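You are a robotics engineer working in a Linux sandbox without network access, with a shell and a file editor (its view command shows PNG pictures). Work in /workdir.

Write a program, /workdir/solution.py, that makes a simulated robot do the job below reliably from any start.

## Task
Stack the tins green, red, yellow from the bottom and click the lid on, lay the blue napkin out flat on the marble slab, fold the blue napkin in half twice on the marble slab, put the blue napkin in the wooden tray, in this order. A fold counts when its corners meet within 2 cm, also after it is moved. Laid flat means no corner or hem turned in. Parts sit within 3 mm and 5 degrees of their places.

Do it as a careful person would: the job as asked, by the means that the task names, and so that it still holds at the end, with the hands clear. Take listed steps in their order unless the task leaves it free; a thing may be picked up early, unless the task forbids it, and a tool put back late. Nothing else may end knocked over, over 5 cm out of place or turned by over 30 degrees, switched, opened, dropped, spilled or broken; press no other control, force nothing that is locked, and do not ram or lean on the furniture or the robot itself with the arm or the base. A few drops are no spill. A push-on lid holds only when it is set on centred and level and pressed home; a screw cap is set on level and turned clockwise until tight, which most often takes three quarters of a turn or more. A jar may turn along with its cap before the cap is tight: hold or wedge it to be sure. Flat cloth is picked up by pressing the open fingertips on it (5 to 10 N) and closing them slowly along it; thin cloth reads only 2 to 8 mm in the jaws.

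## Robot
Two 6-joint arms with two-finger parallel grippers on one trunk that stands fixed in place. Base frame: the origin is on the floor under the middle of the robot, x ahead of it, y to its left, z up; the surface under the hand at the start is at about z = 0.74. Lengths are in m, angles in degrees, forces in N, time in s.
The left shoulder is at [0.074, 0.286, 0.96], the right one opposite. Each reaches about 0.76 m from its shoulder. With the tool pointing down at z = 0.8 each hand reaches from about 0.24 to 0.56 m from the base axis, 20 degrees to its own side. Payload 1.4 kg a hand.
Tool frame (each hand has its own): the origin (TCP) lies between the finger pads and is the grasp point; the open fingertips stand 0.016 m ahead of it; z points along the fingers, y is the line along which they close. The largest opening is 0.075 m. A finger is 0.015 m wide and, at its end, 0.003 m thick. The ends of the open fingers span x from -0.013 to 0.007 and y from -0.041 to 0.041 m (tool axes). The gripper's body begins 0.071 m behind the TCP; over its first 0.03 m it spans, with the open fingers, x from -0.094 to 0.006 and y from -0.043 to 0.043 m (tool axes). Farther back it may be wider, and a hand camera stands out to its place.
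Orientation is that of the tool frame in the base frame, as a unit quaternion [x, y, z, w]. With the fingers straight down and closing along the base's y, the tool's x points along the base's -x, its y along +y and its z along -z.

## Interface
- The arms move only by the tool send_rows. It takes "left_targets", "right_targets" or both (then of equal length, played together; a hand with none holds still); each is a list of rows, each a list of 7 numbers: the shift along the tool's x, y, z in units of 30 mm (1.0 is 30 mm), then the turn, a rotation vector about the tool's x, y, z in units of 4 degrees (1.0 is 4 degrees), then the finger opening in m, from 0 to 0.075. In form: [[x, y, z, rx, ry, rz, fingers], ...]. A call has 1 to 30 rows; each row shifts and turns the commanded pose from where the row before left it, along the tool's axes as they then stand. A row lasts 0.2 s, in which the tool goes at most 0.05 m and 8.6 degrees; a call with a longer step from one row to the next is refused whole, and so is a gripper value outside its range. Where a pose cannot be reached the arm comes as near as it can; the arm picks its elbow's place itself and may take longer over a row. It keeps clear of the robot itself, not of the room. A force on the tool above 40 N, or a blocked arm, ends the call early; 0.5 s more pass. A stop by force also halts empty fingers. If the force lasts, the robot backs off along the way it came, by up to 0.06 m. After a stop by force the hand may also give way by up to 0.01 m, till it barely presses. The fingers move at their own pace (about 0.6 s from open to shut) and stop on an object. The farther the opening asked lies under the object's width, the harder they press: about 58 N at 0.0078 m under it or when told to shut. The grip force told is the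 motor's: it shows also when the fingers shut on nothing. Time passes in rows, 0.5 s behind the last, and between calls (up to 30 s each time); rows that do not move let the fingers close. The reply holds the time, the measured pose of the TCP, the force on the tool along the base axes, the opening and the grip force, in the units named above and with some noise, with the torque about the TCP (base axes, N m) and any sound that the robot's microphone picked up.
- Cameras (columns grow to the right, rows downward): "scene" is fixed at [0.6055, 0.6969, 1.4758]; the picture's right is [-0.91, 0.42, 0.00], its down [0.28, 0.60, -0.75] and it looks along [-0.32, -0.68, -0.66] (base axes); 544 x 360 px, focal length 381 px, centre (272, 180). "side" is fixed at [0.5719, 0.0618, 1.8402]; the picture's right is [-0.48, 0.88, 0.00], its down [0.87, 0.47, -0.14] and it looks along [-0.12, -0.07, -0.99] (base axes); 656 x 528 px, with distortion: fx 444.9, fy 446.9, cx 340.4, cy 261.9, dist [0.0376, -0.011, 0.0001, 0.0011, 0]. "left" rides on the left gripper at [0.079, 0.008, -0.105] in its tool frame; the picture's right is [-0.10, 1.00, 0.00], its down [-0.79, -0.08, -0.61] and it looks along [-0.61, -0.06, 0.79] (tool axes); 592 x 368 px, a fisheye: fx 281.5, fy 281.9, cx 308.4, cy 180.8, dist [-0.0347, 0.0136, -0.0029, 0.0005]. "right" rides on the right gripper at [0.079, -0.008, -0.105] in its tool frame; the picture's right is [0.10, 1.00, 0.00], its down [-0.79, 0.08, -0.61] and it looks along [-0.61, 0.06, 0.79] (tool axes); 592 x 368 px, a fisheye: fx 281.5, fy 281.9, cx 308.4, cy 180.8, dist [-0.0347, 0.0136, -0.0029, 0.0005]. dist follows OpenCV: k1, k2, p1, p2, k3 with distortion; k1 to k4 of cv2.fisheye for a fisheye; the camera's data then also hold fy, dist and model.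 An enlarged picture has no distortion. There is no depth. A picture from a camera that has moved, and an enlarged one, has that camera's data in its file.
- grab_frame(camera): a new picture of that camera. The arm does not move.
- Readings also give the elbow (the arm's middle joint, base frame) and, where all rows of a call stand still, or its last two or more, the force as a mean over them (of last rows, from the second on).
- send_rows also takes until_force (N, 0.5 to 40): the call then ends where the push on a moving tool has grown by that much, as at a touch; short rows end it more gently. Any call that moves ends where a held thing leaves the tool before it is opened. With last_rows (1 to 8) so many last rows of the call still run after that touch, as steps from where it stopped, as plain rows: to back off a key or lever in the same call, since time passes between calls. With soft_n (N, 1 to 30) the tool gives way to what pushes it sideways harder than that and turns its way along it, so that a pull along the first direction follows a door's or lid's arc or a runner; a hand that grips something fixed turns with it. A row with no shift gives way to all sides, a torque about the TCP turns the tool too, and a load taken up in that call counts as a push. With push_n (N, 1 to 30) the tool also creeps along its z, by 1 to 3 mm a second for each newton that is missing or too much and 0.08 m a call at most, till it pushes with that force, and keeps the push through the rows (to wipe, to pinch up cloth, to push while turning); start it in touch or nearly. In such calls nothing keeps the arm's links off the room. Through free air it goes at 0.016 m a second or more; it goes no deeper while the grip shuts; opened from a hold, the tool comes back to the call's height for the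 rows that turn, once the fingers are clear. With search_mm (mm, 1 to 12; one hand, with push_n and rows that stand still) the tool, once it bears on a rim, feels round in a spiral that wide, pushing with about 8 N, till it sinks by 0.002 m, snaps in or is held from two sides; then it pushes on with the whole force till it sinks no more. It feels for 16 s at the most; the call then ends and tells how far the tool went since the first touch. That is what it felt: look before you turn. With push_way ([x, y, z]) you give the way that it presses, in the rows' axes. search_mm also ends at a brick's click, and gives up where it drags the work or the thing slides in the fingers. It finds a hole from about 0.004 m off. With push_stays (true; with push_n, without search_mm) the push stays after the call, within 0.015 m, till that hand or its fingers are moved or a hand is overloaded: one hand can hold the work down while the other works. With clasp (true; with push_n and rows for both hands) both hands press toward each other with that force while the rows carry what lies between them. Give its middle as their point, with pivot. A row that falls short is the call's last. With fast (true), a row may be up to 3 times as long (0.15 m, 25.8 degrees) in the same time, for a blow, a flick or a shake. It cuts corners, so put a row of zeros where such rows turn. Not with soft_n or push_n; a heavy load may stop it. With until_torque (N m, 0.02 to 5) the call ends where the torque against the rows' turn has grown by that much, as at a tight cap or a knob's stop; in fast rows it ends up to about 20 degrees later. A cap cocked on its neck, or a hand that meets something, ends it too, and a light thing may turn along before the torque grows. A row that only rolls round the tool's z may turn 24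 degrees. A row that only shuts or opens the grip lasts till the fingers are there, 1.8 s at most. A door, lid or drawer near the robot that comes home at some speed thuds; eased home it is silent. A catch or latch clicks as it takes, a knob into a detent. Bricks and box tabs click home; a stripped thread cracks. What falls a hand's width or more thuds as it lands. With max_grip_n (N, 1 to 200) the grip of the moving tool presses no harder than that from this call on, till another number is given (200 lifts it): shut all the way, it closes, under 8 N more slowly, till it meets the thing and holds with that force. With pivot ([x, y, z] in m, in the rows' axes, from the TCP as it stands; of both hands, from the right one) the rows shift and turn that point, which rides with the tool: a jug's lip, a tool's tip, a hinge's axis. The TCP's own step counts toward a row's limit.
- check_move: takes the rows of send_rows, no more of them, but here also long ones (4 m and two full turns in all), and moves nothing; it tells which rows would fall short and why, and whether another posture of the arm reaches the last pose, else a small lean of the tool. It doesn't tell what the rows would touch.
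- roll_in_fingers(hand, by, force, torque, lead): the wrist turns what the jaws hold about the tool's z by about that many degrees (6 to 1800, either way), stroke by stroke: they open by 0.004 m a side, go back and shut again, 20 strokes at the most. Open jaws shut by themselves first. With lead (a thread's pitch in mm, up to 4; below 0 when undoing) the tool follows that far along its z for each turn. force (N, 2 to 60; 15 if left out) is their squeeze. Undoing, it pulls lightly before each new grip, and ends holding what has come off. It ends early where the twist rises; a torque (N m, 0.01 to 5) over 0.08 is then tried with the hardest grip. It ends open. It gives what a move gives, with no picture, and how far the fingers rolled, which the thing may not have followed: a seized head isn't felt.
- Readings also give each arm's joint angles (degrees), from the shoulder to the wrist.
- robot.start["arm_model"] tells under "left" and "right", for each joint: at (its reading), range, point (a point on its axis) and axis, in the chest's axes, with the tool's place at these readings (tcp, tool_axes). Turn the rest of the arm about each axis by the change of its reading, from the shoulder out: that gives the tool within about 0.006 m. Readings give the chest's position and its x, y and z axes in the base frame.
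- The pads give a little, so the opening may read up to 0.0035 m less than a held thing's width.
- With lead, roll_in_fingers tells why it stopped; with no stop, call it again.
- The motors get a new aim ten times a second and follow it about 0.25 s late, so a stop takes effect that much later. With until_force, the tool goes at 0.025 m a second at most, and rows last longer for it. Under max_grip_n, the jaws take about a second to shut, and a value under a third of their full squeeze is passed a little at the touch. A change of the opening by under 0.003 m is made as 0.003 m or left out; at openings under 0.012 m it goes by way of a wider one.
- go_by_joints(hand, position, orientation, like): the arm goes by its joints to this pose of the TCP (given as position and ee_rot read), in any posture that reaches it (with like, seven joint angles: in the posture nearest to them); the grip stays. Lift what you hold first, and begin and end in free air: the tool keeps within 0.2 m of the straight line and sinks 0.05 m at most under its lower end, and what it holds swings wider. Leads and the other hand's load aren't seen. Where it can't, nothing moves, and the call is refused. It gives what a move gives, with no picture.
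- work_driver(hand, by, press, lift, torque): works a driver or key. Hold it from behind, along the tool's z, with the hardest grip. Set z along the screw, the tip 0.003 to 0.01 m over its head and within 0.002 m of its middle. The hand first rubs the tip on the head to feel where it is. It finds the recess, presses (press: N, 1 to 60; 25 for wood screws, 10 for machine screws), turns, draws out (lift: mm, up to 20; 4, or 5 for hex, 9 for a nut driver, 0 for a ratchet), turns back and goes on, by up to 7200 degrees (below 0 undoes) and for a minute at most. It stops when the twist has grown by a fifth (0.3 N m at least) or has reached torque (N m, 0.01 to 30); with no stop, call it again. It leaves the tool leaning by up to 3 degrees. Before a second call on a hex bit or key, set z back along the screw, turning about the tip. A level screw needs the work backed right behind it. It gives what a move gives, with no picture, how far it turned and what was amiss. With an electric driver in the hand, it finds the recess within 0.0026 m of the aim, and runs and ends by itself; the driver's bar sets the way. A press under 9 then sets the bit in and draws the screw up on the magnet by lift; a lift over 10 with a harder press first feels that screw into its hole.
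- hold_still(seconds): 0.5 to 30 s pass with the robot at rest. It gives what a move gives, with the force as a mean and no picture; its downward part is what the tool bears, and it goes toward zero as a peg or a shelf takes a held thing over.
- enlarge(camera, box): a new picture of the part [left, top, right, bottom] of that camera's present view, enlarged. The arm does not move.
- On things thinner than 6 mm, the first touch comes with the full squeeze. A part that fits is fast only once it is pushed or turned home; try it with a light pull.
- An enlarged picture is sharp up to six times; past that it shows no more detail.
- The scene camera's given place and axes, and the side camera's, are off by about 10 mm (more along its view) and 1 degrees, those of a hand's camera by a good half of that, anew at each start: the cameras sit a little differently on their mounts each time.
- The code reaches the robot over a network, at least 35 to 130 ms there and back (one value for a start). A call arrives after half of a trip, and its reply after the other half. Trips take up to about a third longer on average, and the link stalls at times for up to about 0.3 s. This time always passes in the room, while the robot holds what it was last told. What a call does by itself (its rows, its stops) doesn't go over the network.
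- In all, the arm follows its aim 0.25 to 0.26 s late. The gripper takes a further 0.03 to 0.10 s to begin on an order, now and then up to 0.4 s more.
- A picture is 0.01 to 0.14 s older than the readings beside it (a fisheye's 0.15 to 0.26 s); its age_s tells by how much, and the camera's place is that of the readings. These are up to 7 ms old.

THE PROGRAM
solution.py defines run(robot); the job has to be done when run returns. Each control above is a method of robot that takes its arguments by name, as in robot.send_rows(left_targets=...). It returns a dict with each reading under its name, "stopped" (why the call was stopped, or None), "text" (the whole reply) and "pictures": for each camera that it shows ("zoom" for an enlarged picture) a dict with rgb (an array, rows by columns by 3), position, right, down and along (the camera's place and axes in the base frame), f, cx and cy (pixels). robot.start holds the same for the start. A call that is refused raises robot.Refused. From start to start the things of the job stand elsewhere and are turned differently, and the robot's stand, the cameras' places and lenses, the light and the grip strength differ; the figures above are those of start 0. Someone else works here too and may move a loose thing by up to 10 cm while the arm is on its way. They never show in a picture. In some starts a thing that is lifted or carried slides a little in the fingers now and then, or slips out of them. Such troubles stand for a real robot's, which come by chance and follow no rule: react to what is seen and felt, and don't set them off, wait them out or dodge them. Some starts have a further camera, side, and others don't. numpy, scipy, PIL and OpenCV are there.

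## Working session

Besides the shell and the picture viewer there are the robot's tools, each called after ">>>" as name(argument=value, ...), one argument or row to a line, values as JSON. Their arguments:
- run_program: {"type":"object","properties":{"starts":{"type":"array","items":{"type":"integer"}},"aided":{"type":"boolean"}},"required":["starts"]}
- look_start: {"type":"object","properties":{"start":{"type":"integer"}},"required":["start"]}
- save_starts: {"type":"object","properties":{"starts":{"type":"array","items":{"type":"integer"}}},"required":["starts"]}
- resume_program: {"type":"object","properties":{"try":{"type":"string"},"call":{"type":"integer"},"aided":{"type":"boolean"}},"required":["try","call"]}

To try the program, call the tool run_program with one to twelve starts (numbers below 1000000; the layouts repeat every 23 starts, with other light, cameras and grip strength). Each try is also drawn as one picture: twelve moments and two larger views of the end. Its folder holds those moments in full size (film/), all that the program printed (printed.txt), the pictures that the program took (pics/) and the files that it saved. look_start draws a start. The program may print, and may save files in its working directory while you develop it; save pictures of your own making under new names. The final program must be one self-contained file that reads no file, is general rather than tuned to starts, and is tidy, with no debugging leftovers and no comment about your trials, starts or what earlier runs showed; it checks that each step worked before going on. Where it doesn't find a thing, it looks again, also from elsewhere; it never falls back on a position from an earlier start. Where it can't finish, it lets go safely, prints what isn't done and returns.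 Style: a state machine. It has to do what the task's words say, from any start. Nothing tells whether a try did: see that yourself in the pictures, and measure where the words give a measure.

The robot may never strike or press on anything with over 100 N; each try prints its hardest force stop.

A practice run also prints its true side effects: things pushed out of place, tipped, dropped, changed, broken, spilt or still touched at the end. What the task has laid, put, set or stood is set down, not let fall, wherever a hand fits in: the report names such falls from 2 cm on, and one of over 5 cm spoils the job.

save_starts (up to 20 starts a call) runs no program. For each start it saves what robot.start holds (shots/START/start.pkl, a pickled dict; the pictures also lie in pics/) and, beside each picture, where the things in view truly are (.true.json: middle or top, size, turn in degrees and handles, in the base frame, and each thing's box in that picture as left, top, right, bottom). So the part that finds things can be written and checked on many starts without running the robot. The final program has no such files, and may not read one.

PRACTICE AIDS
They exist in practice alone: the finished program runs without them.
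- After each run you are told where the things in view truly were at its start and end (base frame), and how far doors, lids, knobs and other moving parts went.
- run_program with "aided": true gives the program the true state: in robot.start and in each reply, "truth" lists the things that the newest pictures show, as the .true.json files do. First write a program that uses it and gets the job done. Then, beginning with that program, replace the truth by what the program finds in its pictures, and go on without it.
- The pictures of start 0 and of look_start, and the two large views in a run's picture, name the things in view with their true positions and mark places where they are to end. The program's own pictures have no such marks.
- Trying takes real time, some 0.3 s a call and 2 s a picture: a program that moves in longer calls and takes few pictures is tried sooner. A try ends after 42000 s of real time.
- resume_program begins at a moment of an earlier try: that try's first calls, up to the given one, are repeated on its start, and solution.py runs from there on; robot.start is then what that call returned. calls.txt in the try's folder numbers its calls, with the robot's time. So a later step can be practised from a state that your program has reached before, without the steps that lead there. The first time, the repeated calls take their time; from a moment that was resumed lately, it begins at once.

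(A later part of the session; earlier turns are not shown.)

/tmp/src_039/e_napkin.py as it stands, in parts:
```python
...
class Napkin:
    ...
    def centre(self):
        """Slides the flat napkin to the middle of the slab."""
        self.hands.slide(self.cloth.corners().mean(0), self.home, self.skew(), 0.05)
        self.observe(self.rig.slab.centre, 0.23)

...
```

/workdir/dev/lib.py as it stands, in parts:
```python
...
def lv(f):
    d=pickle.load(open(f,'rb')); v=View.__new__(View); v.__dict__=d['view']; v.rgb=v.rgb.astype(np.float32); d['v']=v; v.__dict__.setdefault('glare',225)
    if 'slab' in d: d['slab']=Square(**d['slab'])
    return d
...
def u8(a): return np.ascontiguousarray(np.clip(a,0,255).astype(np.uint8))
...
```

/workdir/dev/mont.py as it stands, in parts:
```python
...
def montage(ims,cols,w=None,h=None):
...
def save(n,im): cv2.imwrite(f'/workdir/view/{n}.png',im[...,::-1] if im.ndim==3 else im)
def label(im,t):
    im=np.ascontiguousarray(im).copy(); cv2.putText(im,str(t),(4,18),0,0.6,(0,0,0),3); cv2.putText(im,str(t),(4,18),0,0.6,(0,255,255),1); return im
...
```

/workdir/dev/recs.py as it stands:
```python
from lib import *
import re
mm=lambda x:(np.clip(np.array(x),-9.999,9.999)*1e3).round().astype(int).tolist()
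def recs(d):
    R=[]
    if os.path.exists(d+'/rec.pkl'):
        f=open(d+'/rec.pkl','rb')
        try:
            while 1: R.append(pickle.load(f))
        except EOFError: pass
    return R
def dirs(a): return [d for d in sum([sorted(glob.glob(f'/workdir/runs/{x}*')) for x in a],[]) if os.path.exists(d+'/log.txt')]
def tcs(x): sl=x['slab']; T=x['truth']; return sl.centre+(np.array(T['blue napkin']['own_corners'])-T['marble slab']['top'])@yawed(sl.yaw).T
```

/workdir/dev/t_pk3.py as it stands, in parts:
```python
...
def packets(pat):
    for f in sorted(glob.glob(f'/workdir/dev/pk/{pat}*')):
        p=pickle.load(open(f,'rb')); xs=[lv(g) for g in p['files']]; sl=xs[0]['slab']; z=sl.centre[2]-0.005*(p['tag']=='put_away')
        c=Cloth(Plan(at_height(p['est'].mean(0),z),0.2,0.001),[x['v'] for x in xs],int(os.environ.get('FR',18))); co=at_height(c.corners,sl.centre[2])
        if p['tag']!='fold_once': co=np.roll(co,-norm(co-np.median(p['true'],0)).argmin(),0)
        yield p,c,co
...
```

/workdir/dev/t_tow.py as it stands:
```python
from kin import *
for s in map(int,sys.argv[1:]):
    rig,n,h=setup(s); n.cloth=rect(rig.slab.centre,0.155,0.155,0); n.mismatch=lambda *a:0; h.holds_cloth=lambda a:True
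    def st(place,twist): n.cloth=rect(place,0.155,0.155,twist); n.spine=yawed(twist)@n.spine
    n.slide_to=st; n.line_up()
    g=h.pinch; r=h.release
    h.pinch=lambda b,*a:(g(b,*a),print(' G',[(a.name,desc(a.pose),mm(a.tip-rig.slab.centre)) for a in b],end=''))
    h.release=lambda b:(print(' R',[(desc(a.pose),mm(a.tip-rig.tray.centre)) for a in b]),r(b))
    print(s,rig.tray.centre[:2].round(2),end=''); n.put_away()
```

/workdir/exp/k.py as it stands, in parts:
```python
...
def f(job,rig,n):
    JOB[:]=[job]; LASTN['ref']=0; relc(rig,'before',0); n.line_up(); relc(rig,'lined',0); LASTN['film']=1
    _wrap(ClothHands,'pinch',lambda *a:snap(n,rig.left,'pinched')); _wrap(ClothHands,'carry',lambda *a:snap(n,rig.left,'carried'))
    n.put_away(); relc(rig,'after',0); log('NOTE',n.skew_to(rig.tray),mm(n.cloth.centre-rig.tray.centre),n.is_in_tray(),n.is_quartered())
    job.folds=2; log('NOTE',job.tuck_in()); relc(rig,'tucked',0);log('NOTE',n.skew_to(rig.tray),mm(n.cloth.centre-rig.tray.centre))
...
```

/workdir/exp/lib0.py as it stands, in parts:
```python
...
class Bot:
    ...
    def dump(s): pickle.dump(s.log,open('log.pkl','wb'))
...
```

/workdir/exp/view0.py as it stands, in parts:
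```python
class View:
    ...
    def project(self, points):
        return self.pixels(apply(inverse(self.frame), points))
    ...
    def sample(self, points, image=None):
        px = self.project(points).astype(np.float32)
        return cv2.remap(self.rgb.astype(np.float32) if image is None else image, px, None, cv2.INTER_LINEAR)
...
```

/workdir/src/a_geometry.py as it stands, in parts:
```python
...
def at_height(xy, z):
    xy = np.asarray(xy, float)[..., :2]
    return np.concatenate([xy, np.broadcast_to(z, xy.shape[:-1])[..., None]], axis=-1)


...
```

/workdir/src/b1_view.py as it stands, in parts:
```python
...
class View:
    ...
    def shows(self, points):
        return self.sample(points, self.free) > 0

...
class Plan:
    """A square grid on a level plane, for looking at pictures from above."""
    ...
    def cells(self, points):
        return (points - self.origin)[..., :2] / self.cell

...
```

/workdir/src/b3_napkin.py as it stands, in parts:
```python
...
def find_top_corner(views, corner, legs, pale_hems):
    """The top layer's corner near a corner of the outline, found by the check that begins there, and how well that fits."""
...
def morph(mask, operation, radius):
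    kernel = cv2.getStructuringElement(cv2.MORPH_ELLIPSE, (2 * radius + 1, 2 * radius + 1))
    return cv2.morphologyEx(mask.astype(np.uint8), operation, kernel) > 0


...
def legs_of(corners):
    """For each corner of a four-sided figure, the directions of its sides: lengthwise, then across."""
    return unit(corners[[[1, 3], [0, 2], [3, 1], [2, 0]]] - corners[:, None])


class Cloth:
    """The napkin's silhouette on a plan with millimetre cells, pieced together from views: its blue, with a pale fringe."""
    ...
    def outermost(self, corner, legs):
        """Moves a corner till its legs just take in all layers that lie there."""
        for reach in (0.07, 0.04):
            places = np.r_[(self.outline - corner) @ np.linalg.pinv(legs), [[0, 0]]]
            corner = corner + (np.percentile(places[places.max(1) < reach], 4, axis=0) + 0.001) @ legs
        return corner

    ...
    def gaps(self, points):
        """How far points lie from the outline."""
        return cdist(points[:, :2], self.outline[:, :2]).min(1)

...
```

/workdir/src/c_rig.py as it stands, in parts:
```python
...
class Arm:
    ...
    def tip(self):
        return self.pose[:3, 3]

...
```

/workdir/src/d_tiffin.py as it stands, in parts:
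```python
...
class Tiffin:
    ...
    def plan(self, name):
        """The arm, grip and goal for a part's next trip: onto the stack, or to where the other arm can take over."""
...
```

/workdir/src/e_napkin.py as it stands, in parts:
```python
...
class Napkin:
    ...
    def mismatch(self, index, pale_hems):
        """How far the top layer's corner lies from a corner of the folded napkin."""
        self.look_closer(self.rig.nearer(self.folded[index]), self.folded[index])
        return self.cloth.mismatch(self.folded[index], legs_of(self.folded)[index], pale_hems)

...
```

View /workdir/view/v.png

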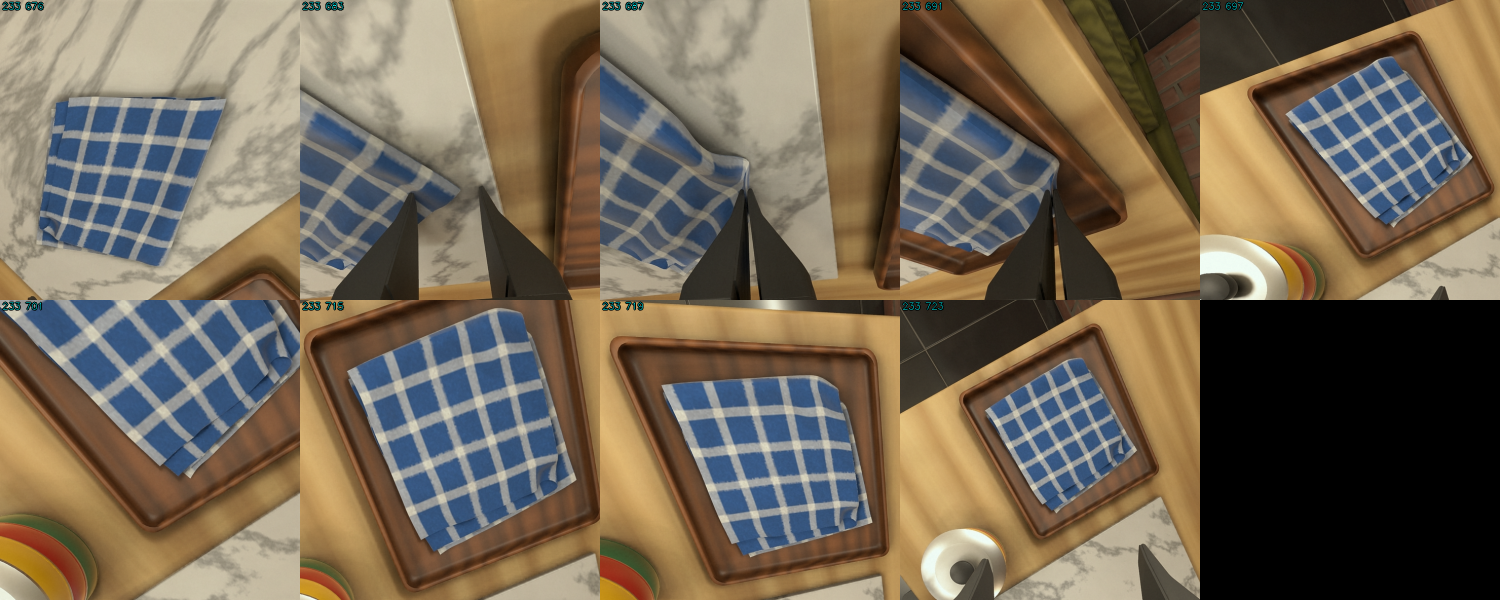

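```bash
cd /workdir/dev && sed -i 's/n.mismatch=lambda \*a:0;/n.mismatch=lambda *a:0; n.pale_hems=[0];/' t_tow.py && python3 t_tow.py 4 5 7 8 10 12 15 16 17 19 20; cat mkpk.py t_pk3.py t_pk5.py | cut -c1-250; ls pk pk225 | wc -l
```

```text
4 [0.51 0.46] G [('left', '-10/[ 0.4 -0.2]', [40, 115, -20])] R [('-35/[ 0.4 -0.2]', [71, 61, -7])]
5 [0.51 0.51] G [('left', '-6/[ 0.4 -0.2]', [35, 103, -23])] R [('-24/[ 0.6 -0.1]', [57, 74, -7])]
7 [0.53 0.6 ] G [('left', '-14/[ 0.  -0.1]', [8, 94, -18])] R [('-45/[0.5 0.3]', [64, 68, -7])]
8 [0.54 0.51] G [('left', '-9/[ 0.4 -0.2]', [27, 112, -23])] R [('-37/[ 0.5 -0. ]', [70, 62, -7])]
10 [0.5  0.61] G [('left', '-17/[ 0.1 -0.2]', [7, 106, -15])] R [('-42/[0.4 0.3]', [69, 63, -7])]
12 [0.48 0.6 ] G [('left', '-17/[ 0.  -0.2]', [0, 100, -14])] R [('-35/[0.4 0.1]', [67, 65, -7])]
15 [0.47 0.6 ] G [('left', '-13/[-0.1 -0.1]', [1, 93, -14])] R [('-42/[0.3 0.2]', [63, 69, -7])]
16 [0.61 0.31] G [('left', '-13/[ 0.4 -0.2]', [11, 118, -33])] R [('-31/[ 0.5 -0.2]', [64, 68, -7])]
17 [0.61 0.22] G [('left', '-10/[ 0.4 -0.1]', [24, 127, -38])] R [('-31/[ 0.4 -0.3]', [59, 72, -7])]
19 [0.5  0.36] G [('left', '-9/[ 0.1 -0.1]', [-40, 117, -13])] R [('-32/[0.2 0. ]', [67, 65, -7])]
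20 [0.58 0.3 ] G [('left', '-11/[ 0.4 -0.2]', [-13, 111, -31])] R [('-25/[ 0.5 -0.3]', [62, 70, -7])]
from recs import *
def lastviews(d,n,k):
    fs=[f for f in sorted(glob.glob(d+'/v/*.pkl')) if int(f[-8:-4])<=n][-k:]
    return [lv(f) for f in fs]
def nviews(d,n):
    r=[(int(m[1]),int(m[2])) for m in re.finditer(r'\[(\d+) .*seen \S+ (\d+)',open(d+'/log.txt').read())]
    return [x for x in r if x[0]<=n][-1]
def ground(sl,c,reach=0.3):
    return Plan(at_height(c,sl.centre[2]),reach,0.001)
if __name__=='__main__':
  os.makedirs('pk',exist_ok=True)
  for d in dirs(sys.argv[1:]):
    R=recs(d); o=None
    for i,r in enumerate(R):
        if r['tag']=='before fold_once': b=r
        if r['tag']=='after fold_once':
            o=cdist(b['est'],b['true']).argmin(1); xs=lastviews(d,*nviews(d,b['n']))
            pale=Cloth(ground(xs[0]['slab'],b['est'].mean(0)),[x['v'] for x in xs]).pale_hems()
        if r['tag'] in('after fold_twice','after put_away','after fold_once') and o is not None:
            n,k=nviews(d,r['n']); xs=lastviews(d,n,k); more=[lv(f) for f in sorted(glob.glob(d+'/v/*.pkl')) if n<int(f[-8:-4])<=r['n']]
            xs=more[::-1]+xs
            pickle.dump(dict(d=d,n=r['n'],tag=r['tag'][6:],files=[f"{d}/v/{x['n']:04d}.pkl" for x in xs],true=r['true'][o],pale=pale,est=r['est'],r=r['r']),open(f"pk/{r['tag'][6:]}_{d.split('/')[-1]}_{r['n']}.pkl",'wb'))
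from recs import *
def packets(pat):
    for f in sorted(glob.glob(f'/workdir/dev/pk/{pat}*')):
        p=pickle.load(open(f,'rb')); xs=[lv(g) for g in p['files']]; sl=xs[0]['slab']; z=sl.centre[2]-0.005*(p['tag']=='put_away')
        c=Cloth(Plan(at_height(p['est'].mean(0),z),0.2,0.001),[x['v'] for x in xs],int(os.environ.get('FR',18))); co=at_height(c.corners,sl.centre[2])
        if p['tag']!='fold_once': co=np.roll(co,-norm(co-np.median(p['true'],0)).argmin(),0)
        yield p,c,co
def crop(p,c,corner,legs,marks,text,s=0.00025,hi=0.06):
    vs=c.views; e=corner+0.002*UP; T=p['true']
    P=e+np.dstack(np.meshgrid(np.arange(hi,-0.012,-s),np.arange(-0.012,hi,s)))@legs[::-1]
    im=u8(vs[0].sample(P)*1.2); inv=np.linalg.pinv(legs)
    def px(p): p=vs[0].eye+(p-vs[0].eye)*(e[2]-vs[0].eye[2])/(p[2]-vs[0].eye[2]); a,b=(p-e)@inv; return (int((hi-b)/s),int((0.012+a)/s))
    for q in c.outline: cv2.circle(im,px(q),1,(255,255,0),-1)
    for q,col in zip(T,[(255,0,0),(255,160,0),(0,255,0),(0,110,0)]): cv2.circle(im,px(q),3,col,-1)
    for q,col in zip(marks,[(255,0,0),(255,0,255),(0,255,255),(0,0,0)]):
        if q is not None: cv2.drawMarker(im,px(q),col,0,12)
    cv2.putText(im,f"{p['d'].split('start')[1]}@{p['n']} {text}",(1,im.shape[0]-5),0,0.5,(255,0,0),2); return im
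if __name__=='__main__':
  ims=[]
  for p,c,co in packets(sys.argv[1]):
    T=p['true']; legs=legs_of(co)[0]; b=c.outermost(co[0],legs); f=find_top_corner(c.views,b,legs,p['pale'][0])[0]; e=c.mismatch(co[0],legs,p['pale'][0])
    ims.append((cdist(T[:,:2],T[:,:2]).max(),crop(p,c,co[0],legs,[f,b],f"t{mm(cdist(T[:,:2],T[:,:2]).max())}/{mm(cdist(T,T).max())} e{mm(e)} z{mm(T[0,2]-co[0,2])}")))
  save('v',montage([i for _,i in sorted(ims,key=lambda x:x[0])],5))
from t_pk3 import *
import lib
def bound(c,corner,legs):
    pl=((c.outline-corner)@np.linalg.pinv(legs)); pl=pl[pl.max(1)<0.07]
    return corner+(np.percentile(pl,4,axis=0)+0.001)@legs
def ftc(views, corner, legs, pale_hems):
    steps = np.arange(-7, 68) / 1000
    points = corner + 0.002 * UP + np.dstack(np.meshgrid(steps, steps)) @ legs
    stripes = [(np.arange(0.5, 40) / 1000 + STRIPE_WIDTH * (not pale)) % CHECK_PITCH < STRIPE_WIDTH for pale in pale_hems]
    check = np.outer(2 - stripes[1], 2 - stripes[0]).astype(np.float32)
    fits = cv2.matchTemplate(*(cv2.GaussianBlur(image, (0, 0), 1.5) for image in (tints(views, points), check)), cv2.TM_CCOEFF_NORMED)
    best = np.unravel_index(np.argmax(fits - 5 * norm(points - corner)[:len(fits), :len(fits)]), fits.shape)
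    return points[best], fits[best]
for pat,k in (('fold_once',2),('fold_once',1),('fold_twice',0),('put_away',0)):
  out=[]
  for p,c,co in packets(pat):
    T=p['true']; legs=legs_of(co)[k]; pale=p['pale'][k]; f,s=ftc(c.views,co[k],legs,pale); t=norm(level(T[k]-T[k^1])) if k else cdist(T[:,:2],T[:,:2]).max(); b=bound(c,co[k],legs)
    out.append((t,f"{p['d'].split('start')[1]}@{p['n']} t{mm(t)} b{mm(norm(level(f-b)))} g{mm(c.gaps(b[None])[0])} s{s*100:.0f}"))
  print(pat,k); print(' | '.join(x for _,x in sorted(out)))
149
```

```bash
cd /workdir/dev && cp -n pk225/* pk/ && cat > t_pk6.py <<'EOF'
from t_pk3 import *
rows=[]
for pat in ('fold_twice','put_away'):
  for p,c,co in packets(pat):
    T=p['true']; legs=legs_of(co)[0]; b=c.outermost(co[0],legs); f,fit=find_top_corner(c.views,b,legs,p['pale'][0]); e=c.mismatch(co[0],legs,p['pale'][0]); inv=np.linalg.pinv(legs)
    pl=(c.outline-b)@inv
    W=np.median(pl[(pl[:,0]>0.12)&(abs(pl[:,1]-0.045)<0.02),0]); L=np.median(pl[(pl[:,1]>0.12)&(abs(pl[:,0]-0.04)<0.02),1])
    rows.append(dict(pat=pat,name=f"{p['d'].split('start')[1]}@{p['n']}",t=cdist(T[:,:2],T[:,:2]).max(),t3=cdist(T,T).max(),e=e,f=(f-b)@inv,fit=fit,W=W,L=L,T=(T-b)@inv,ev=c.evenness,share=c.share,gap=c.gaps(b[None])[0]))
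pickle.dump(rows,open('rows.pkl','wb'))
for pat in ('fold_twice','put_away'):
  print(pat)
  for r in sorted((r for r in rows if r['pat']==pat and (r['e']<0.021 or r['t']<0.02)),key=lambda r:r['e']):
    print(r['name'],'e',mm(r['e']),'t',mm(r['t']),mm(r['t3']),'f',mm(r['f']),f"{r['fit']:.2f}",'WL',mm(r['W']),mm(r['L']),f"ev{r['ev']:.2f}",str(mm(r['T'])).replace(' ',''))
EOF
python3 t_pk6.py
```

```text
fold_twice
110@1410 e 2 t 16 16 f [-1, 2] 0.97 WL 157 155 ev0.56 [[-1,3],[0,2],[15,1],[2,4]]
105@632 e 4 t 5 8 f [1, 4] 0.96 WL 161 158 ev0.59 [[-1,2],[1,-3],[3,0],[4,0]]
133@807 e 5 t 22 22 f [3, 3] 0.93 WL 159 162 ev0.59 [[6,5],[1,-1],[4,20],[10,16]]
99@766 e 5 t 14 14 f [3, 3] 0.93 WL 166 159 ev0.60 [[7,5],[0,4],[13,4],[14,5]]
103@658 e 6 t 17 21 f [1, 3] 0.91 WL 161 157 ev0.57 [[0,6],[15,13],[9,7],[12,4]]
110@706 e 7 t 19 19 f [-1, 1] 0.96 WL 160 159 ev0.60 [[1,4],[2,1],[3,15],[3,20]]
97@1602 e 7 t 17 19 f [-1, 0] 0.94 WL 162 156 ev0.61 [[0,2],[0,3],[11,11],[16,8]]
142@616 e 7 t 15 15 f [1, 6] 0.93 WL 162 159 ev0.60 [[1,7],[1,1],[3,14],[7,15]]
101@1444 e 8 t 13 14 f [4, 1] 0.92 WL 159 157 ev0.63 [[6,1],[9,-1],[0,10],[1,9]]
142@1082 e 8 t 9 12 f [-1, 8] 0.95 WL 163 164 ev0.64 [[2,10],[7,3],[9,12],[10,10]]
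149@1029 e 8 t 227 227 f [8, -2] 0.96 WL 152 173 ev0.51 [[161,157],[0,-2],[2,20],[7,12]]
92@1391 e 9 t 29 29 f [8, 4] 0.97 WL 169 158 ev0.59 [[8,6],[1,5],[29,15],[16,0]]
102@540 e 9 t 18 19 f [1, 9] 0.95 WL 165 157 ev0.59 [[0,12],[6,3],[10,3],[13,-1]]
101@870 e 10 t 20 20 f [-2, 2] 0.90 WL 158 161 ev0.62 [[1,8],[8,-1],[4,14],[1,18]]
143@850 e 10 t 24 24 f [3, 9] 0.95 WL 157 166 ev0.59 [[4,12],[4,4],[0,27],[10,22]]
138@983 e 11 t 6 12 f [1, 7] 0.90 WL 162 159 ev0.62 [[4,6],[5,2],[6,3],[8,3]]
127@538 e 12 t 24 25 f [11, 3] 0.97 WL 161 163 ev0.62 [[14,4],[5,0],[4,23],[0,24]]
158@659 e 12 t 10 10 f [2, 9] 0.91 WL 162 155 ev0.58 [[2,9],[1,-1],[4,9],[8,4]]
140@787 e 12 t 16 24 f [-1, 7] 0.88 WL 164 148 ev0.61 [[-2,14],[7,2],[9,3],[10,3]]
108@907 e 13 t 27 28 f [4, 4] 0.91 WL 161 161 ev0.56 [[5,7],[11,0],[0,26],[4,24]]
93@1032 e 14 t 14 14 f [4, 13] 0.95 WL 161 156 ev0.55 [[3,16],[3,2],[0,13],[2,7]]
103@948 e 14 t 22 22 f [9, 4] 0.89 WL 160 161 ev0.52 [[19,13],[5,5],[19,-1],[-1,8]]
119@1346 e 15 t 40 40 f [1, 14] 0.93 WL 153 172 ev0.58 [[2,14],[18,4],[14,44],[4,23]]
155@997 e 16 t 11 11 f [3, 0] 0.77 WL 160 155 ev0.62 [[5,4],[3,7],[7,3],[3,13]]
117@816 e 17 t 11 18 f [1, 9] 0.84 WL 163 156 ev0.61 [[1,11],[6,3],[4,7],[9,3]]
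102@1354 e 17 t 24 26 f [8, 13] 0.94 WL 165 162 ev0.58 [[9,14],[17,0],[2,20],[7,11]]
139@641 e 17 t 23 24 f [-1, 17] 0.97 WL 160 160 ev0.59 [[-1,19],[3,6],[9,5],[9,-1]]
117@1525 e 18 t 179 179 f [6, -3] 0.80 WL 162 164 ev0.44 [[128,124],[1,-1],[5,11],[5,7]]
127@1110 e 18 t 24 25 f [-1, 18] 0.97 WL 158 165 ev0.57 [[-2,20],[14,2],[-1,20],[3,10]]
146@927 e 19 t 27 29 f [14, 3] 0.89 WL 162 161 ev0.56 [[27,17],[5,2],[6,8],[0,14]]
135@679 e 19 t 65 65 f [7, 15] 0.91 WL 169 160 ev0.57 [[8,24],[2,2],[0,17],[64,8]]
119@844 e 21 t 28 29 f [4, 12] 0.83 WL 160 165 ev0.58 [[15,27],[3,1],[7,17],[5,12]]
154@1351 e 26 t 15 18 f [4, 11] 0.74 WL 161 158 ev0.60 [[13,13],[6,-1],[6,9],[12,6]]
139@1214 e 28 t 20 21 f [-1, 6] 0.77 WL 171 150 ev0.56 [[4,9],[23,6],[15,8],[23,1]]
put_away
110@1450 e 2 t 15 15 f [-1, 2] 0.96 WL 157 155 ev0.60 [[-5,2],[-5,0],[9,-2],[-3,-1]]
97@1642 e 6 t 13 16 f [-2, -2] 0.94 WL 166 157 ev0.63 [[-1,0],[0,0],[8,2],[12,0]]
101@1489 e 7 t 7 7 f [0, 1] 0.93 WL 160 160 ev0.64 [[0,1],[4,-2],[-2,2],[-2,3]]
149@1068 e 7 t 229 229 f [6, -2] 0.93 WL 161 180 ev0.55 [[151,152],[-3,-1],[-2,23],[3,17]]
92@1437 e 7 t 28 28 f [3, 5] 0.94 WL 165 156 ev0.56 [[3,6],[1,4],[27,13],[14,-1]]
155@1050 e 8 t 7 7 f [-2, 1] 0.88 WL 156 157 ev0.58 [[0,3],[-1,5],[5,1],[0,6]]
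142@1121 e 11 t 13 13 f [-1, 10] 0.93 WL 162 162 ev0.60 [[-1,10],[4,0],[8,3],[9,1]]
127@582 e 14 t 20 20 f [12, 4] 0.94 WL 159 161 ev0.58 [[15,5],[5,-2],[1,15],[-2,16]]
110@746 e 15 t 19 20 f [-2, 14] 0.93 WL 163 165 ev0.58 [[-2,17],[9,-1],[7,11],[6,16]]
127@1155 e 18 t 25 26 f [-2, 17] 0.94 WL 160 168 ev0.57 [[-1,18],[17,-1],[3,9],[5,-1]]
142@654 e 18 t 16 16 f [-1, 14] 0.89 WL 157 161 ev0.60 [[-3,16],[3,1],[0,7],[4,8]]
139@1266 e 19 t 20 20 f [-3, 6] 0.87 WL 168 156 ev0.55 [[4,6],[23,7],[16,10],[23,-1]]
138@1026 e 19 t 15 16 f [0, 14] 0.88 WL 162 156 ev0.56 [[0,13],[6,0],[6,1],[7,0]]
119@1386 e 19 t 40 41 f [-1, 16] 0.91 WL 160 171 ev0.57 [[1,15],[18,1],[12,40],[4,17]]
102@1397 e 19 t 25 26 f [10, 13] 0.93 WL 168 167 ev0.57 [[11,14],[18,0],[0,21],[5,15]]
102@581 e 20 t 25 25 f [2, 17] 0.91 WL 170 169 ev0.60 [[1,18],[11,4],[13,3],[18,-3]]
140@830 e 20 t 23 24 f [-2, 12] 0.83 WL 167 156 ev0.56 [[-6,16],[8,0],[10,-2],[10,-1]]
101@918 e 21 t 20 20 f [-1, 8] 0.79 WL 164 164 ev0.62 [[3,12],[10,0],[1,12],[-4,15]]
154@1397 e 38 t 20 22 f [28, 12] 0.84 WL 159 160 ev0.51 [[2,19],[0,-1],[-3,6],[4,2]]
```

```bash
cd /workdir/dev && cat t_parts.py | cut -c1-330; python3 t_parts.py 225 226 | cut -c1-220; cat recs.py | cut -c1-200
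```

```text
from recs import *
for d in dirs(sys.argv[1:]):
    L=open(d+'/log.txt').read().splitlines(); bias=0; rv=None
    for l in L:
        if 'NOTE lower' in l: b=[float(x) for x in l.split('[')[-1].strip(']').split()]; lo=np.array(eval(re.search(r'\[\[.*\]\]',l)[0])); rv=None; dr=eval(re.search(r'lower (\[.*?\])',l)[1])
        if 'NOTE review' in l: rv=np.array(eval(re.search(r'\[\[.*\]\]',l)[0]))
        if 'NOTE bias' in l: bias=float(l.split()[-1])*1e3
        g=lambda:[np.array(eval(re.search(p,l)[1])) for p in(r'tip (\[.*?\])',r'low (\[\[.*?\]\])',r'top (\[\[.*?\]\])')]
        if 'NOTE laid' in l:
            tip,low,top=g(); n=int(l[1:].split()[0]); x=lv(f'{d}/v/{n:04d}.pkl'); up=x['v'].eye[2]>0.85
        if 'NOTE final' in l:
            _,low2,top2=g(); r=lambda a:np.round(a[...,:2]).astype(int).tolist(); e=lo if rv is None else rv
            print(d.split('/')[-1][4:],n,'up  ' if up else 'side','ang',b[1]-90,'at',dr[:2],'lower',r(lo.mean(0)),'review',rv is not None and r(rv.mean(0)),'drag',r(low.mean(0)-e.mean(0)),'tip',r(tip),'inhand',r(top.mean(0)-tip),'top-tip',r(top2.mean(0)-tip),'lowmove',r((low2-low).mean(0)),'FINAL',r((top2-low2).mean(0)))
start117 797 up   ang 4.0 at [3, 20] lower [2, -8] review [2, -2] drag [18, 4] tip [-2, 9] inhand [2, -6] top-tip [22, -12] lowmove [1, -1] FINAL [-1, -4]
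start117 1511 up   ang 7.0 at [-4, 47] lower [-4, -7] review [-4, -3] drag [5, 0] tip [-10, 7] inhand [-57, 46] top-tip [-47, 44] lowmove [0, 0] FINAL [-58, 55]
start119 830 up   ang 1.0 at [-6, 7] lower [2, 6] review [2, 2] drag [9, -1] tip [-2, 10] inhand [0, -4] top-tip [13, -6] lowmove [0, -2] FINAL [0, 4]
start119 1332 up   ang 5.0 at [12, 27] lower [-14, 10] review [-12, 7] drag [1, -2] tip [-3, 7] inhand [0, 0] top-tip [16, 2] lowmove [0, 0] FINAL [24, 4]
start123 1399 side ang -9.0 at [-16, 16] lower [28, 0] review [28, 1] drag [18, 0] tip [3, 10] inhand [0, -9] top-tip [28, -10] lowmove [2, 1] FINAL [-18, -2]
start126 756 side ang 1.0 at [-1, 15] lower [-2, -8] review [-2, -6] drag [15, 0] tip [-9, 8] inhand [0, -1] top-tip [30, -6] lowmove [-1, -1] FINAL [10, 9]
start127 524 side ang 5.0 at [5, 25] lower [-2, -7] review [-2, -6] drag [10, 2] tip [0, 11] inhand [0, -6] top-tip [24, -8] lowmove [-6, -3] FINAL [20, 10]
start127 1092 side ang 4.0 at [7, 24] lower [2, -2] review [2, -3] drag [11, 2] tip [-9, 11] inhand [-2, -8] top-tip [28, -8] lowmove [2, -1] FINAL [3, 6]
start129 912 up   ang 3.0 at [11, -4] lower [-4, 2] review [-4, 4] drag [22, 6] tip [-12, 6] inhand [2, -8] top-tip [22, -14] lowmove [0, 0] FINAL [-8, -17]
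start133 791 up   ang 6.0 at [2, 20] lower [-6, 4] review [-6, 1] drag [12, 4] tip [0, 9] inhand [0, -3] top-tip [22, -6] lowmove [0, 0] FINAL [16, -1]
start135 653 up   ang 1.0 at [-3, 12] lower [-2, 7] review [-2, 18] drag [13, 10] tip [-1, 11] inhand [2, 0] top-tip [15, -12] lowmove [2, -2] FINAL [1, -27]
start138 969 up   ang 6.0 at [9, 3] lower [-8, 6] review [-5, -2] drag [21, -1] tip [-16, 9] inhand [10, -12] top-tip [32, -15] lowmove [1, 0] FINAL [-1, -3]
start139 627 up   ang 4.0 at [-3, 21] lower [0, 4] review [-2, 4] drag [13, 2] tip [-15, 8] inhand [0, -7] top-tip [16, -12] lowmove [0, -2] FINAL [-10, -8]
start139 1200 up   ang 7.0 at [1, 34] lower [-4, 1] review [-4, 1] drag [8, 2] tip [-15, 7] inhand [2, -5] top-tip [16, -12] lowmove [0, -2] FINAL [-2, -6]
start140 773 up   ang 6.0 at [2, 27] lower [-5, 0] review [-3, 2] drag [10, 2] tip [-16, 8] inhand [1, -7] top-tip [18, -14] lowmove [-2, -2] FINAL [-4, -8]
start142 602 up   ang 3.0 at [6, 22] lower [-2, -4] review [-4, 0] drag [4, 0] tip [-13, 9] inhand [2, -8] top-tip [25, -12] lowmove [0, 0] FINAL [10, -2]
start142 1064 up   ang 3.0 at [10, 14] lower [-5, -6] review [-6, 2] drag [7, 4] tip [-13, 9] inhand [2, -8] top-tip [18, -15] lowmove [0, -6] FINAL [4, -6]
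start143 836 side ang 3.0 at [-8, 1] lower [-2, 8] review [-10, -1] drag [2, -8] tip [-13, 11] inhand [0, -16] top-tip [22, -24] lowmove [0, -1] FINAL [17, -3]
start146 912 side ang 5.0 at [10, 11] lower [0, 7] review [-6, -7] drag [6, 1] tip [-13, 10] inhand [-1, -6] top-tip [18, 0] lowmove [6, 2] FINAL [0, 13]
start147 1455 up   ang 3.0 at [-7, 17] lower [-1, 8] review [-7, 2] drag [16, 3] tip [-16, 6] inhand [0, -2] top-tip [32, -6] lowmove [0, -3] FINAL [8, -2]
start149 1015 side ang 6.0 at [15, 16] lower [-10, 8] review [-12, 2] drag [-74, 68] tip [-13, 7] inhand [6, -8] top-tip [16, -12] lowmove [0, -2] FINAL [89, -72]
start154 1333 up   ang 1.0 at [-2, 21] lower [0, 4] review [-2, 0] drag [8, -2] tip [-13, 10] inhand [3, -3] top-tip [20, -20] lowmove [0, -7] FINAL [2, 0]
start155 983 up   ang 3.0 at [9, 26] lower [-4, -2] review [-5, 4] drag [0, -8] tip [-16, 10] inhand [0, -8] top-tip [14, -16] lowmove [0, -1] FINAL [2, -1]
start158 644 up   ang 0.0 at [-2, 7] lower [1, 6] review [-3, 1] drag [4, -1] tip [-16, 12] inhand [1, -5] top-tip [21, -18] lowmove [1, -2] FINAL [2, -4]
start158 1437 up   ang 1.0 at [2, 6] lower [-9, 4] review [-5, 0] drag [14, 2] tip [-15, 11] inhand [2, -4] top-tip [-12, -6] lowmove [-2, -9] FINAL [-34, 12]
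from lib import *
import re
mm=lambda x:(np.clip(np.array(x),-9.999,9.999)*1e3).round().astype(int).tolist()
def recs(d):
    R=[]
    if os.path.exists(d+'/rec.pkl'):
        f=open(d+'/rec.pkl','rb')
        try:
            while 1: R.append(pickle.load(f))
        except EOFError: pass
    return R
def dirs(a): return [d for d in sum([sorted(glob.glob(f'/workdir/runs/{x}*')) for x in a],[]) if os.path.exists(d+'/log.txt')]
def tcs(x): sl=x['slab']; T=x['truth']; return sl.centre+(np.array(T['blue napkin']['own_corners'])-T['marble slab']['top'])@yawed(sl.yaw).T
```

```bash
cd /workdir/dev && cat > t_laid.py <<'EOF'
from recs import *
def laids(runs):
  for d in dirs(runs):
    R=recs(d); o=None
    for i,r in enumerate(R):
        if r['tag']=='before fold_once': o=cdist(r['est'],r['true']).argmin(1)
        if r['tag']=='laid' and o is not None:
            fs=[f for f in sorted(glob.glob(d+'/v/*.pkl')) if int(f[-8:-4])<=r['n']][-3:]
            fin=[x for x in R[i:] if x['tag']=='after fold_twice'][:1]
            if fin: yield d,r,o,[lv(f) for f in fs],fin[0]
if __name__=='__main__':
  ims=[]
  for d,r,o,xs,fin in laids(sys.argv[2:]):
    v=xs[int(sys.argv[1])]['v']; im=u8(v.rgb); T=r['true'][o]
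    for q,col in zip(T,[(255,0,0),(255,160,0),(0,255,0),(0,110,0)]): cv2.circle(im,tuple(v.project(q).astype(int).tolist()),4,col,-1)
    c=v.project(r['tips']['right'][:3,3]).astype(int); h=im.shape[0]//3
    ims.append(label(np.ascontiguousarray(im[max(c[1]-h,0):c[1]+h*2//3,max(c[0]-h,0):c[0]+h]),f"{d.split('start')[1]}@{r['n']}"))
  save('v',montage(ims,5,310,260))
EOF
python3 t_laid.py 2 225 226
```

```text
(no output)
```

View /workdir/view/v.png

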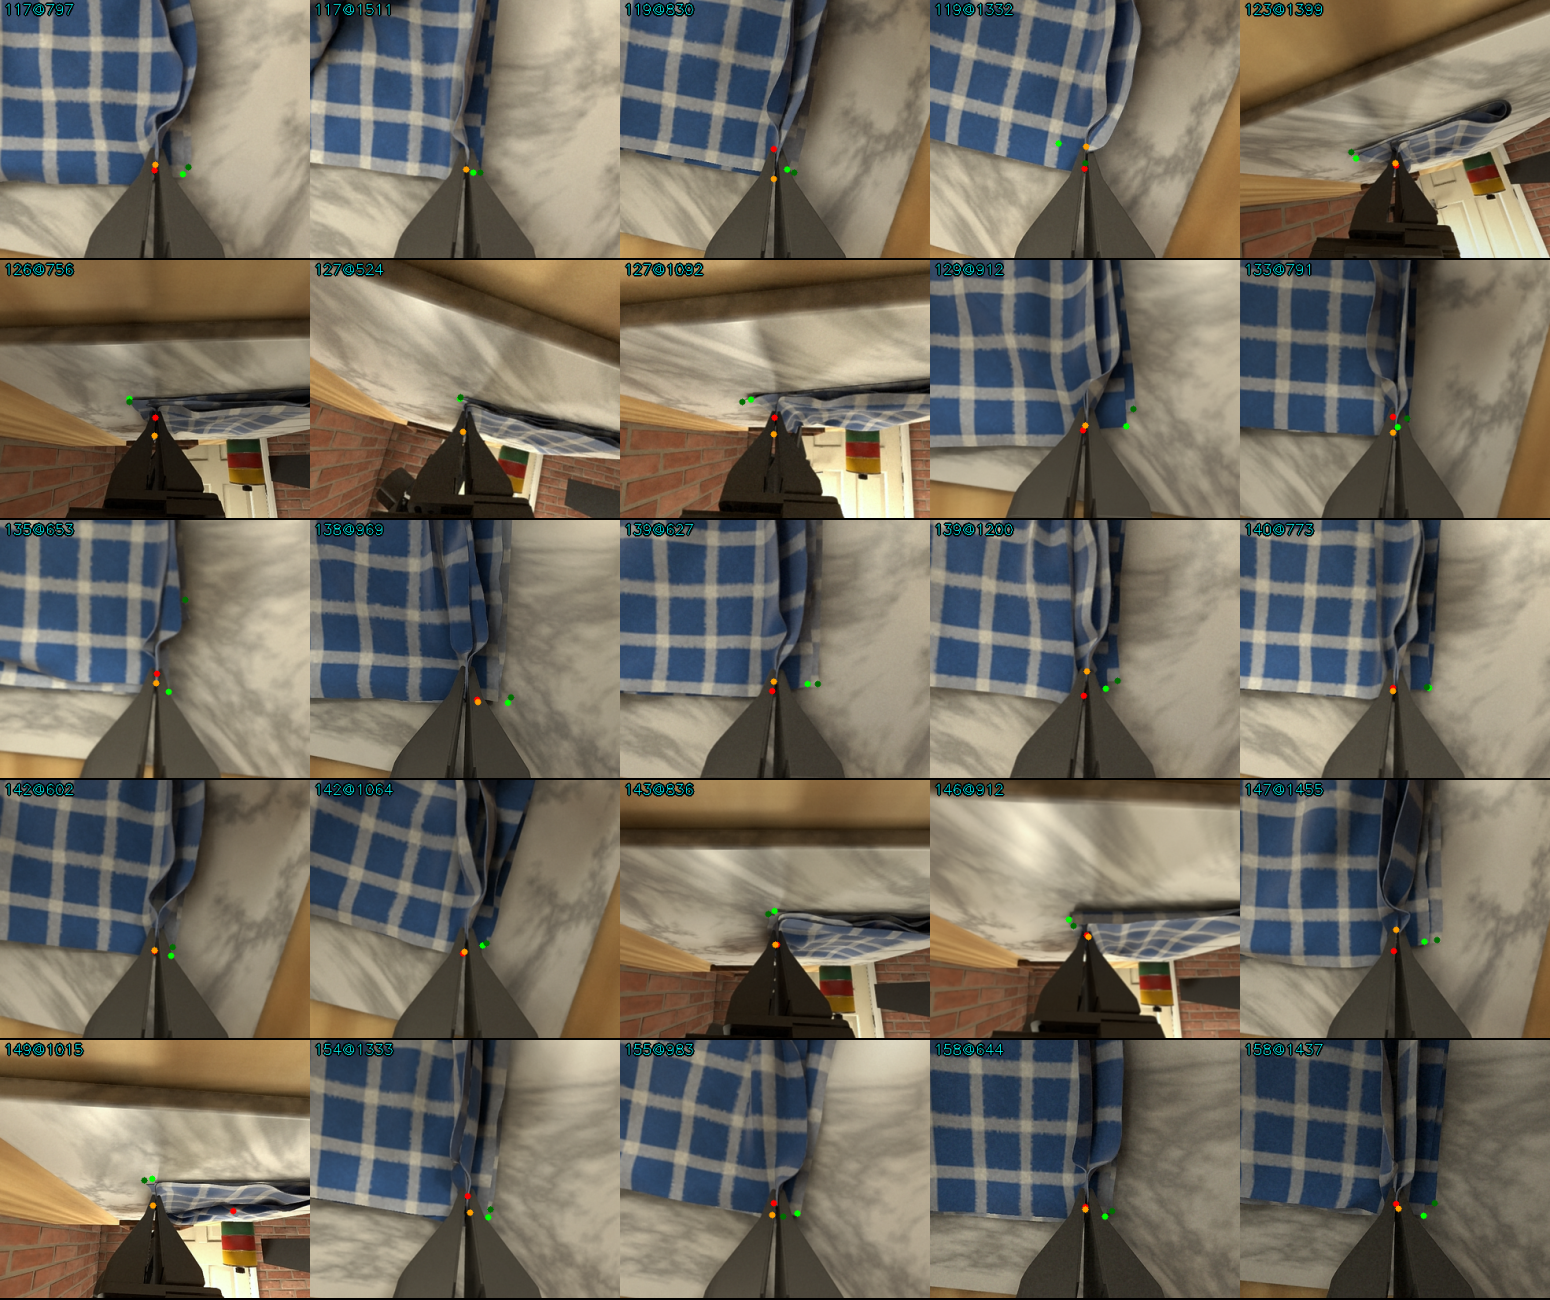

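```bash
cd /workdir/dev && sed -n 339,376p ../src/c_rig.py && cat > t_laid2.py <<'EOF'
from t_laid import *
ims=[]
for d,r,o,xs,fin in laids(sys.argv[1:]):
    v=xs[2]['v']; sl=xs[2]['slab']; tip=r['tips']['right'][:3,3]; T=r['true'][o]; F=fin['true'][o]
    base=at_height(tip,sl.centre[2]); plan=Plan(base,0.09,0.001)
    try: c=Cloth(plan,[v],int(os.environ.get('FR',18)))
    except Setback as e: print(d,e); continue
    P=plan.points[c.mask]-base; band=P[(abs(P[:,1])<0.012)]; e=np.percentile(band[:,0],98) if len(band) else -0.05
    st=P[(P[:,0]>e-0.008)]; s=np.percentile(st[:,1],1)
    print(d.split('start')[1],r['n'],'eye',mm(v.eye-base),'true',mm(T[2:,:2]-tip[:2]),'est',mm([e,s]),'FINAL',mm((F[:2]-F[2:]).mean(0)[:2]))
    im=u8(v.sample(plan.points)*1.3*(0.4+0.6*v.shows(plan.points))[...,None]); im[c.mask^morph(c.mask,cv2.MORPH_ERODE,1)]=(255,255,0); im=cv2.resize(im[40:-40,40:-40],None,fx=2.5,fy=2.5)
    for q in [*T[2:],tip]: cv2.circle(im,tuple(((plan.cells(q)-40)*2.5).astype(int).tolist()),3,(255,0,0) if q is tip else (0,255,0),-1)
    ims.append(label(im,f"{d.split('start')[1]}@{r['n']}"))
save('v',montage(ims,6,250,250))
EOF
python3 t_laid2.py 225 226
```

```text
    def snapshot(self, arm, points):
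        """An enlarged picture from a hand's camera that takes in the points, with the robot masked out."""
        self.wait()
        lens = arm.lens
        lens.frame = arm.pose @ arm.camera_in_hand()
        pixels = np.clip(lens.project(points), [60, 0], lens.size - [60, 0])
        low = np.minimum(pixels.min(0), lens.size - 100)
        box = np.r_[low, np.maximum(pixels.max(0), low + [100, 40])]
        view = View(self.robot.enlarge(camera=arm.name, box=[int(v) for v in box])["pictures"]["zoom"], arm.balance)
        view.frame = lens.frame
        view.cover(apply(arm.pose, PALM_SHAPE))
        for side in (-1, 1):
            view.cover(apply(arm.pose, (FINGER_SHAPE + [0, arm.opening / 2, 0]) * [1, side, 1]))
        other = self.other(arm)
        for middle, radius in zip(other.balls(other.angles), ARM_RADII):
            view.cover(middle + ring(0, radius) @ turn_onto(UP, middle - view.eye).T)
        return view

    def register(self, arm, view, spread, doubts):
        """Corrects a view's pose, and the arm's play with it, by the slab's edges; returns those edges."""
        def camera(play):
            return arm.true_pose(arm.angles, play=play) @ arm.camera_in_hand()

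        for doubt in doubts:
            edges = slab_edges(view, self.slab, doubt)
            arm.play = least_squares(lambda play: np.r_[edge_misfit(camera(play), edges, self.slab), play / spread],
                                     np.zeros(6), loss="soft_l1", x_scale=0.01).x
            view.frame = camera(arm.play)
        return edges

    def look(self, arm, points):
        arm.play = np.zeros(6)
        view = self.snapshot(arm, points)
        self.register(arm, view, Arm.PLAY, [0.02])
        return view

    # ------------------------------------------------------------ calibrating

117 797 eye [2, 9, 169] true [[20, -10], [23, -5]] est [20, -1] FINAL [-1, -3]
117 1511 eye [1, 9, 171] true [[7, -11], [12, -10]] est [-3, 8] FINAL [-58, 55]
119 830 eye [0, 17, 154] true [[10, -9], [15, -10]] est [10, 5] FINAL [1, 3]
119 1332 eye [-1, 18, 152] true [[-19, 1], [2, -7]] est [-3, 8] FINAL [25, 3]
123 1399 eye [-20, -140, 56] true [[44, -4], [44, -13]] est [-50, 31] FINAL [-18, -2]
/workdir/runs/225_start126 the napkin is not in sight
/workdir/runs/225_start127 the napkin is not in sight
127 1092 eye [-24, -146, 42] true [[19, -14], [28, -11]] est [-50, 23] FINAL [3, 6]
129 912 eye [9, 5, 160] true [[27, -4], [30, 8]] est [27, -6] FINAL [-7, -16]
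133 791 eye [3, 14, 156] true [[3, -9], [8, -2]] est [-6, 4] FINAL [16, -1]
135 653 eye [7, 29, 159] true [[10, -12], [13, 47]] est [-3, 8] FINAL [1, -27]
138 969 eye [5, 16, 167] true [[31, -13], [33, -10]] est [22, -8] FINAL [-1, -3]
139 627 eye [5, 3, 165] true [[22, -2], [29, -1]] est [23, -4] FINAL [-10, -9]
139 1200 eye [4, 4, 165] true [[14, -6], [21, 1]] est [18, 1] FINAL [-2, -6]
140 773 eye [4, 10, 163] true [[24, -5], [23, -5]] est [23, -7] FINAL [-5, -7]
142 602 eye [0, 13, 151] true [[14, -11], [14, -6]] est [7, 7] FINAL [10, -3]
142 1064 eye [0, 12, 151] true [[13, -4], [15, -2]] est [15, 3] FINAL [4, -6]
143 836 eye [4, -142, 59] true [[1, -23], [6, -14]] est [3, -14] FINAL [17, -3]
146 912 eye [7, -135, 58] true [[14, -11], [10, -19]] est [-12, 3] FINAL [0, 13]
147 1455 eye [1, 9, 144] true [[20, -2], [29, 0]] est [25, -3] FINAL [7, -3]
149 1015 eye [8, -147, 53] true [[4, -11], [11, -4]] est [-14, -1] FINAL [-67, 71]
154 1333 eye [0, 23, 154] true [[17, -16], [18, -10]] est [15, 2] FINAL [1, 0]
155 983 eye [5, 15, 155] true [[16, -11], [7, -15]] est [15, 0] FINAL [2, -1]
158 644 eye [-1, 22, 154] true [[15, -14], [20, -10]] est [16, 1] FINAL [3, -4]
158 1437 eye [-3, 21, 154] true [[21, -13], [28, -4]] est [26, -6] FINAL [-35, 12]
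```

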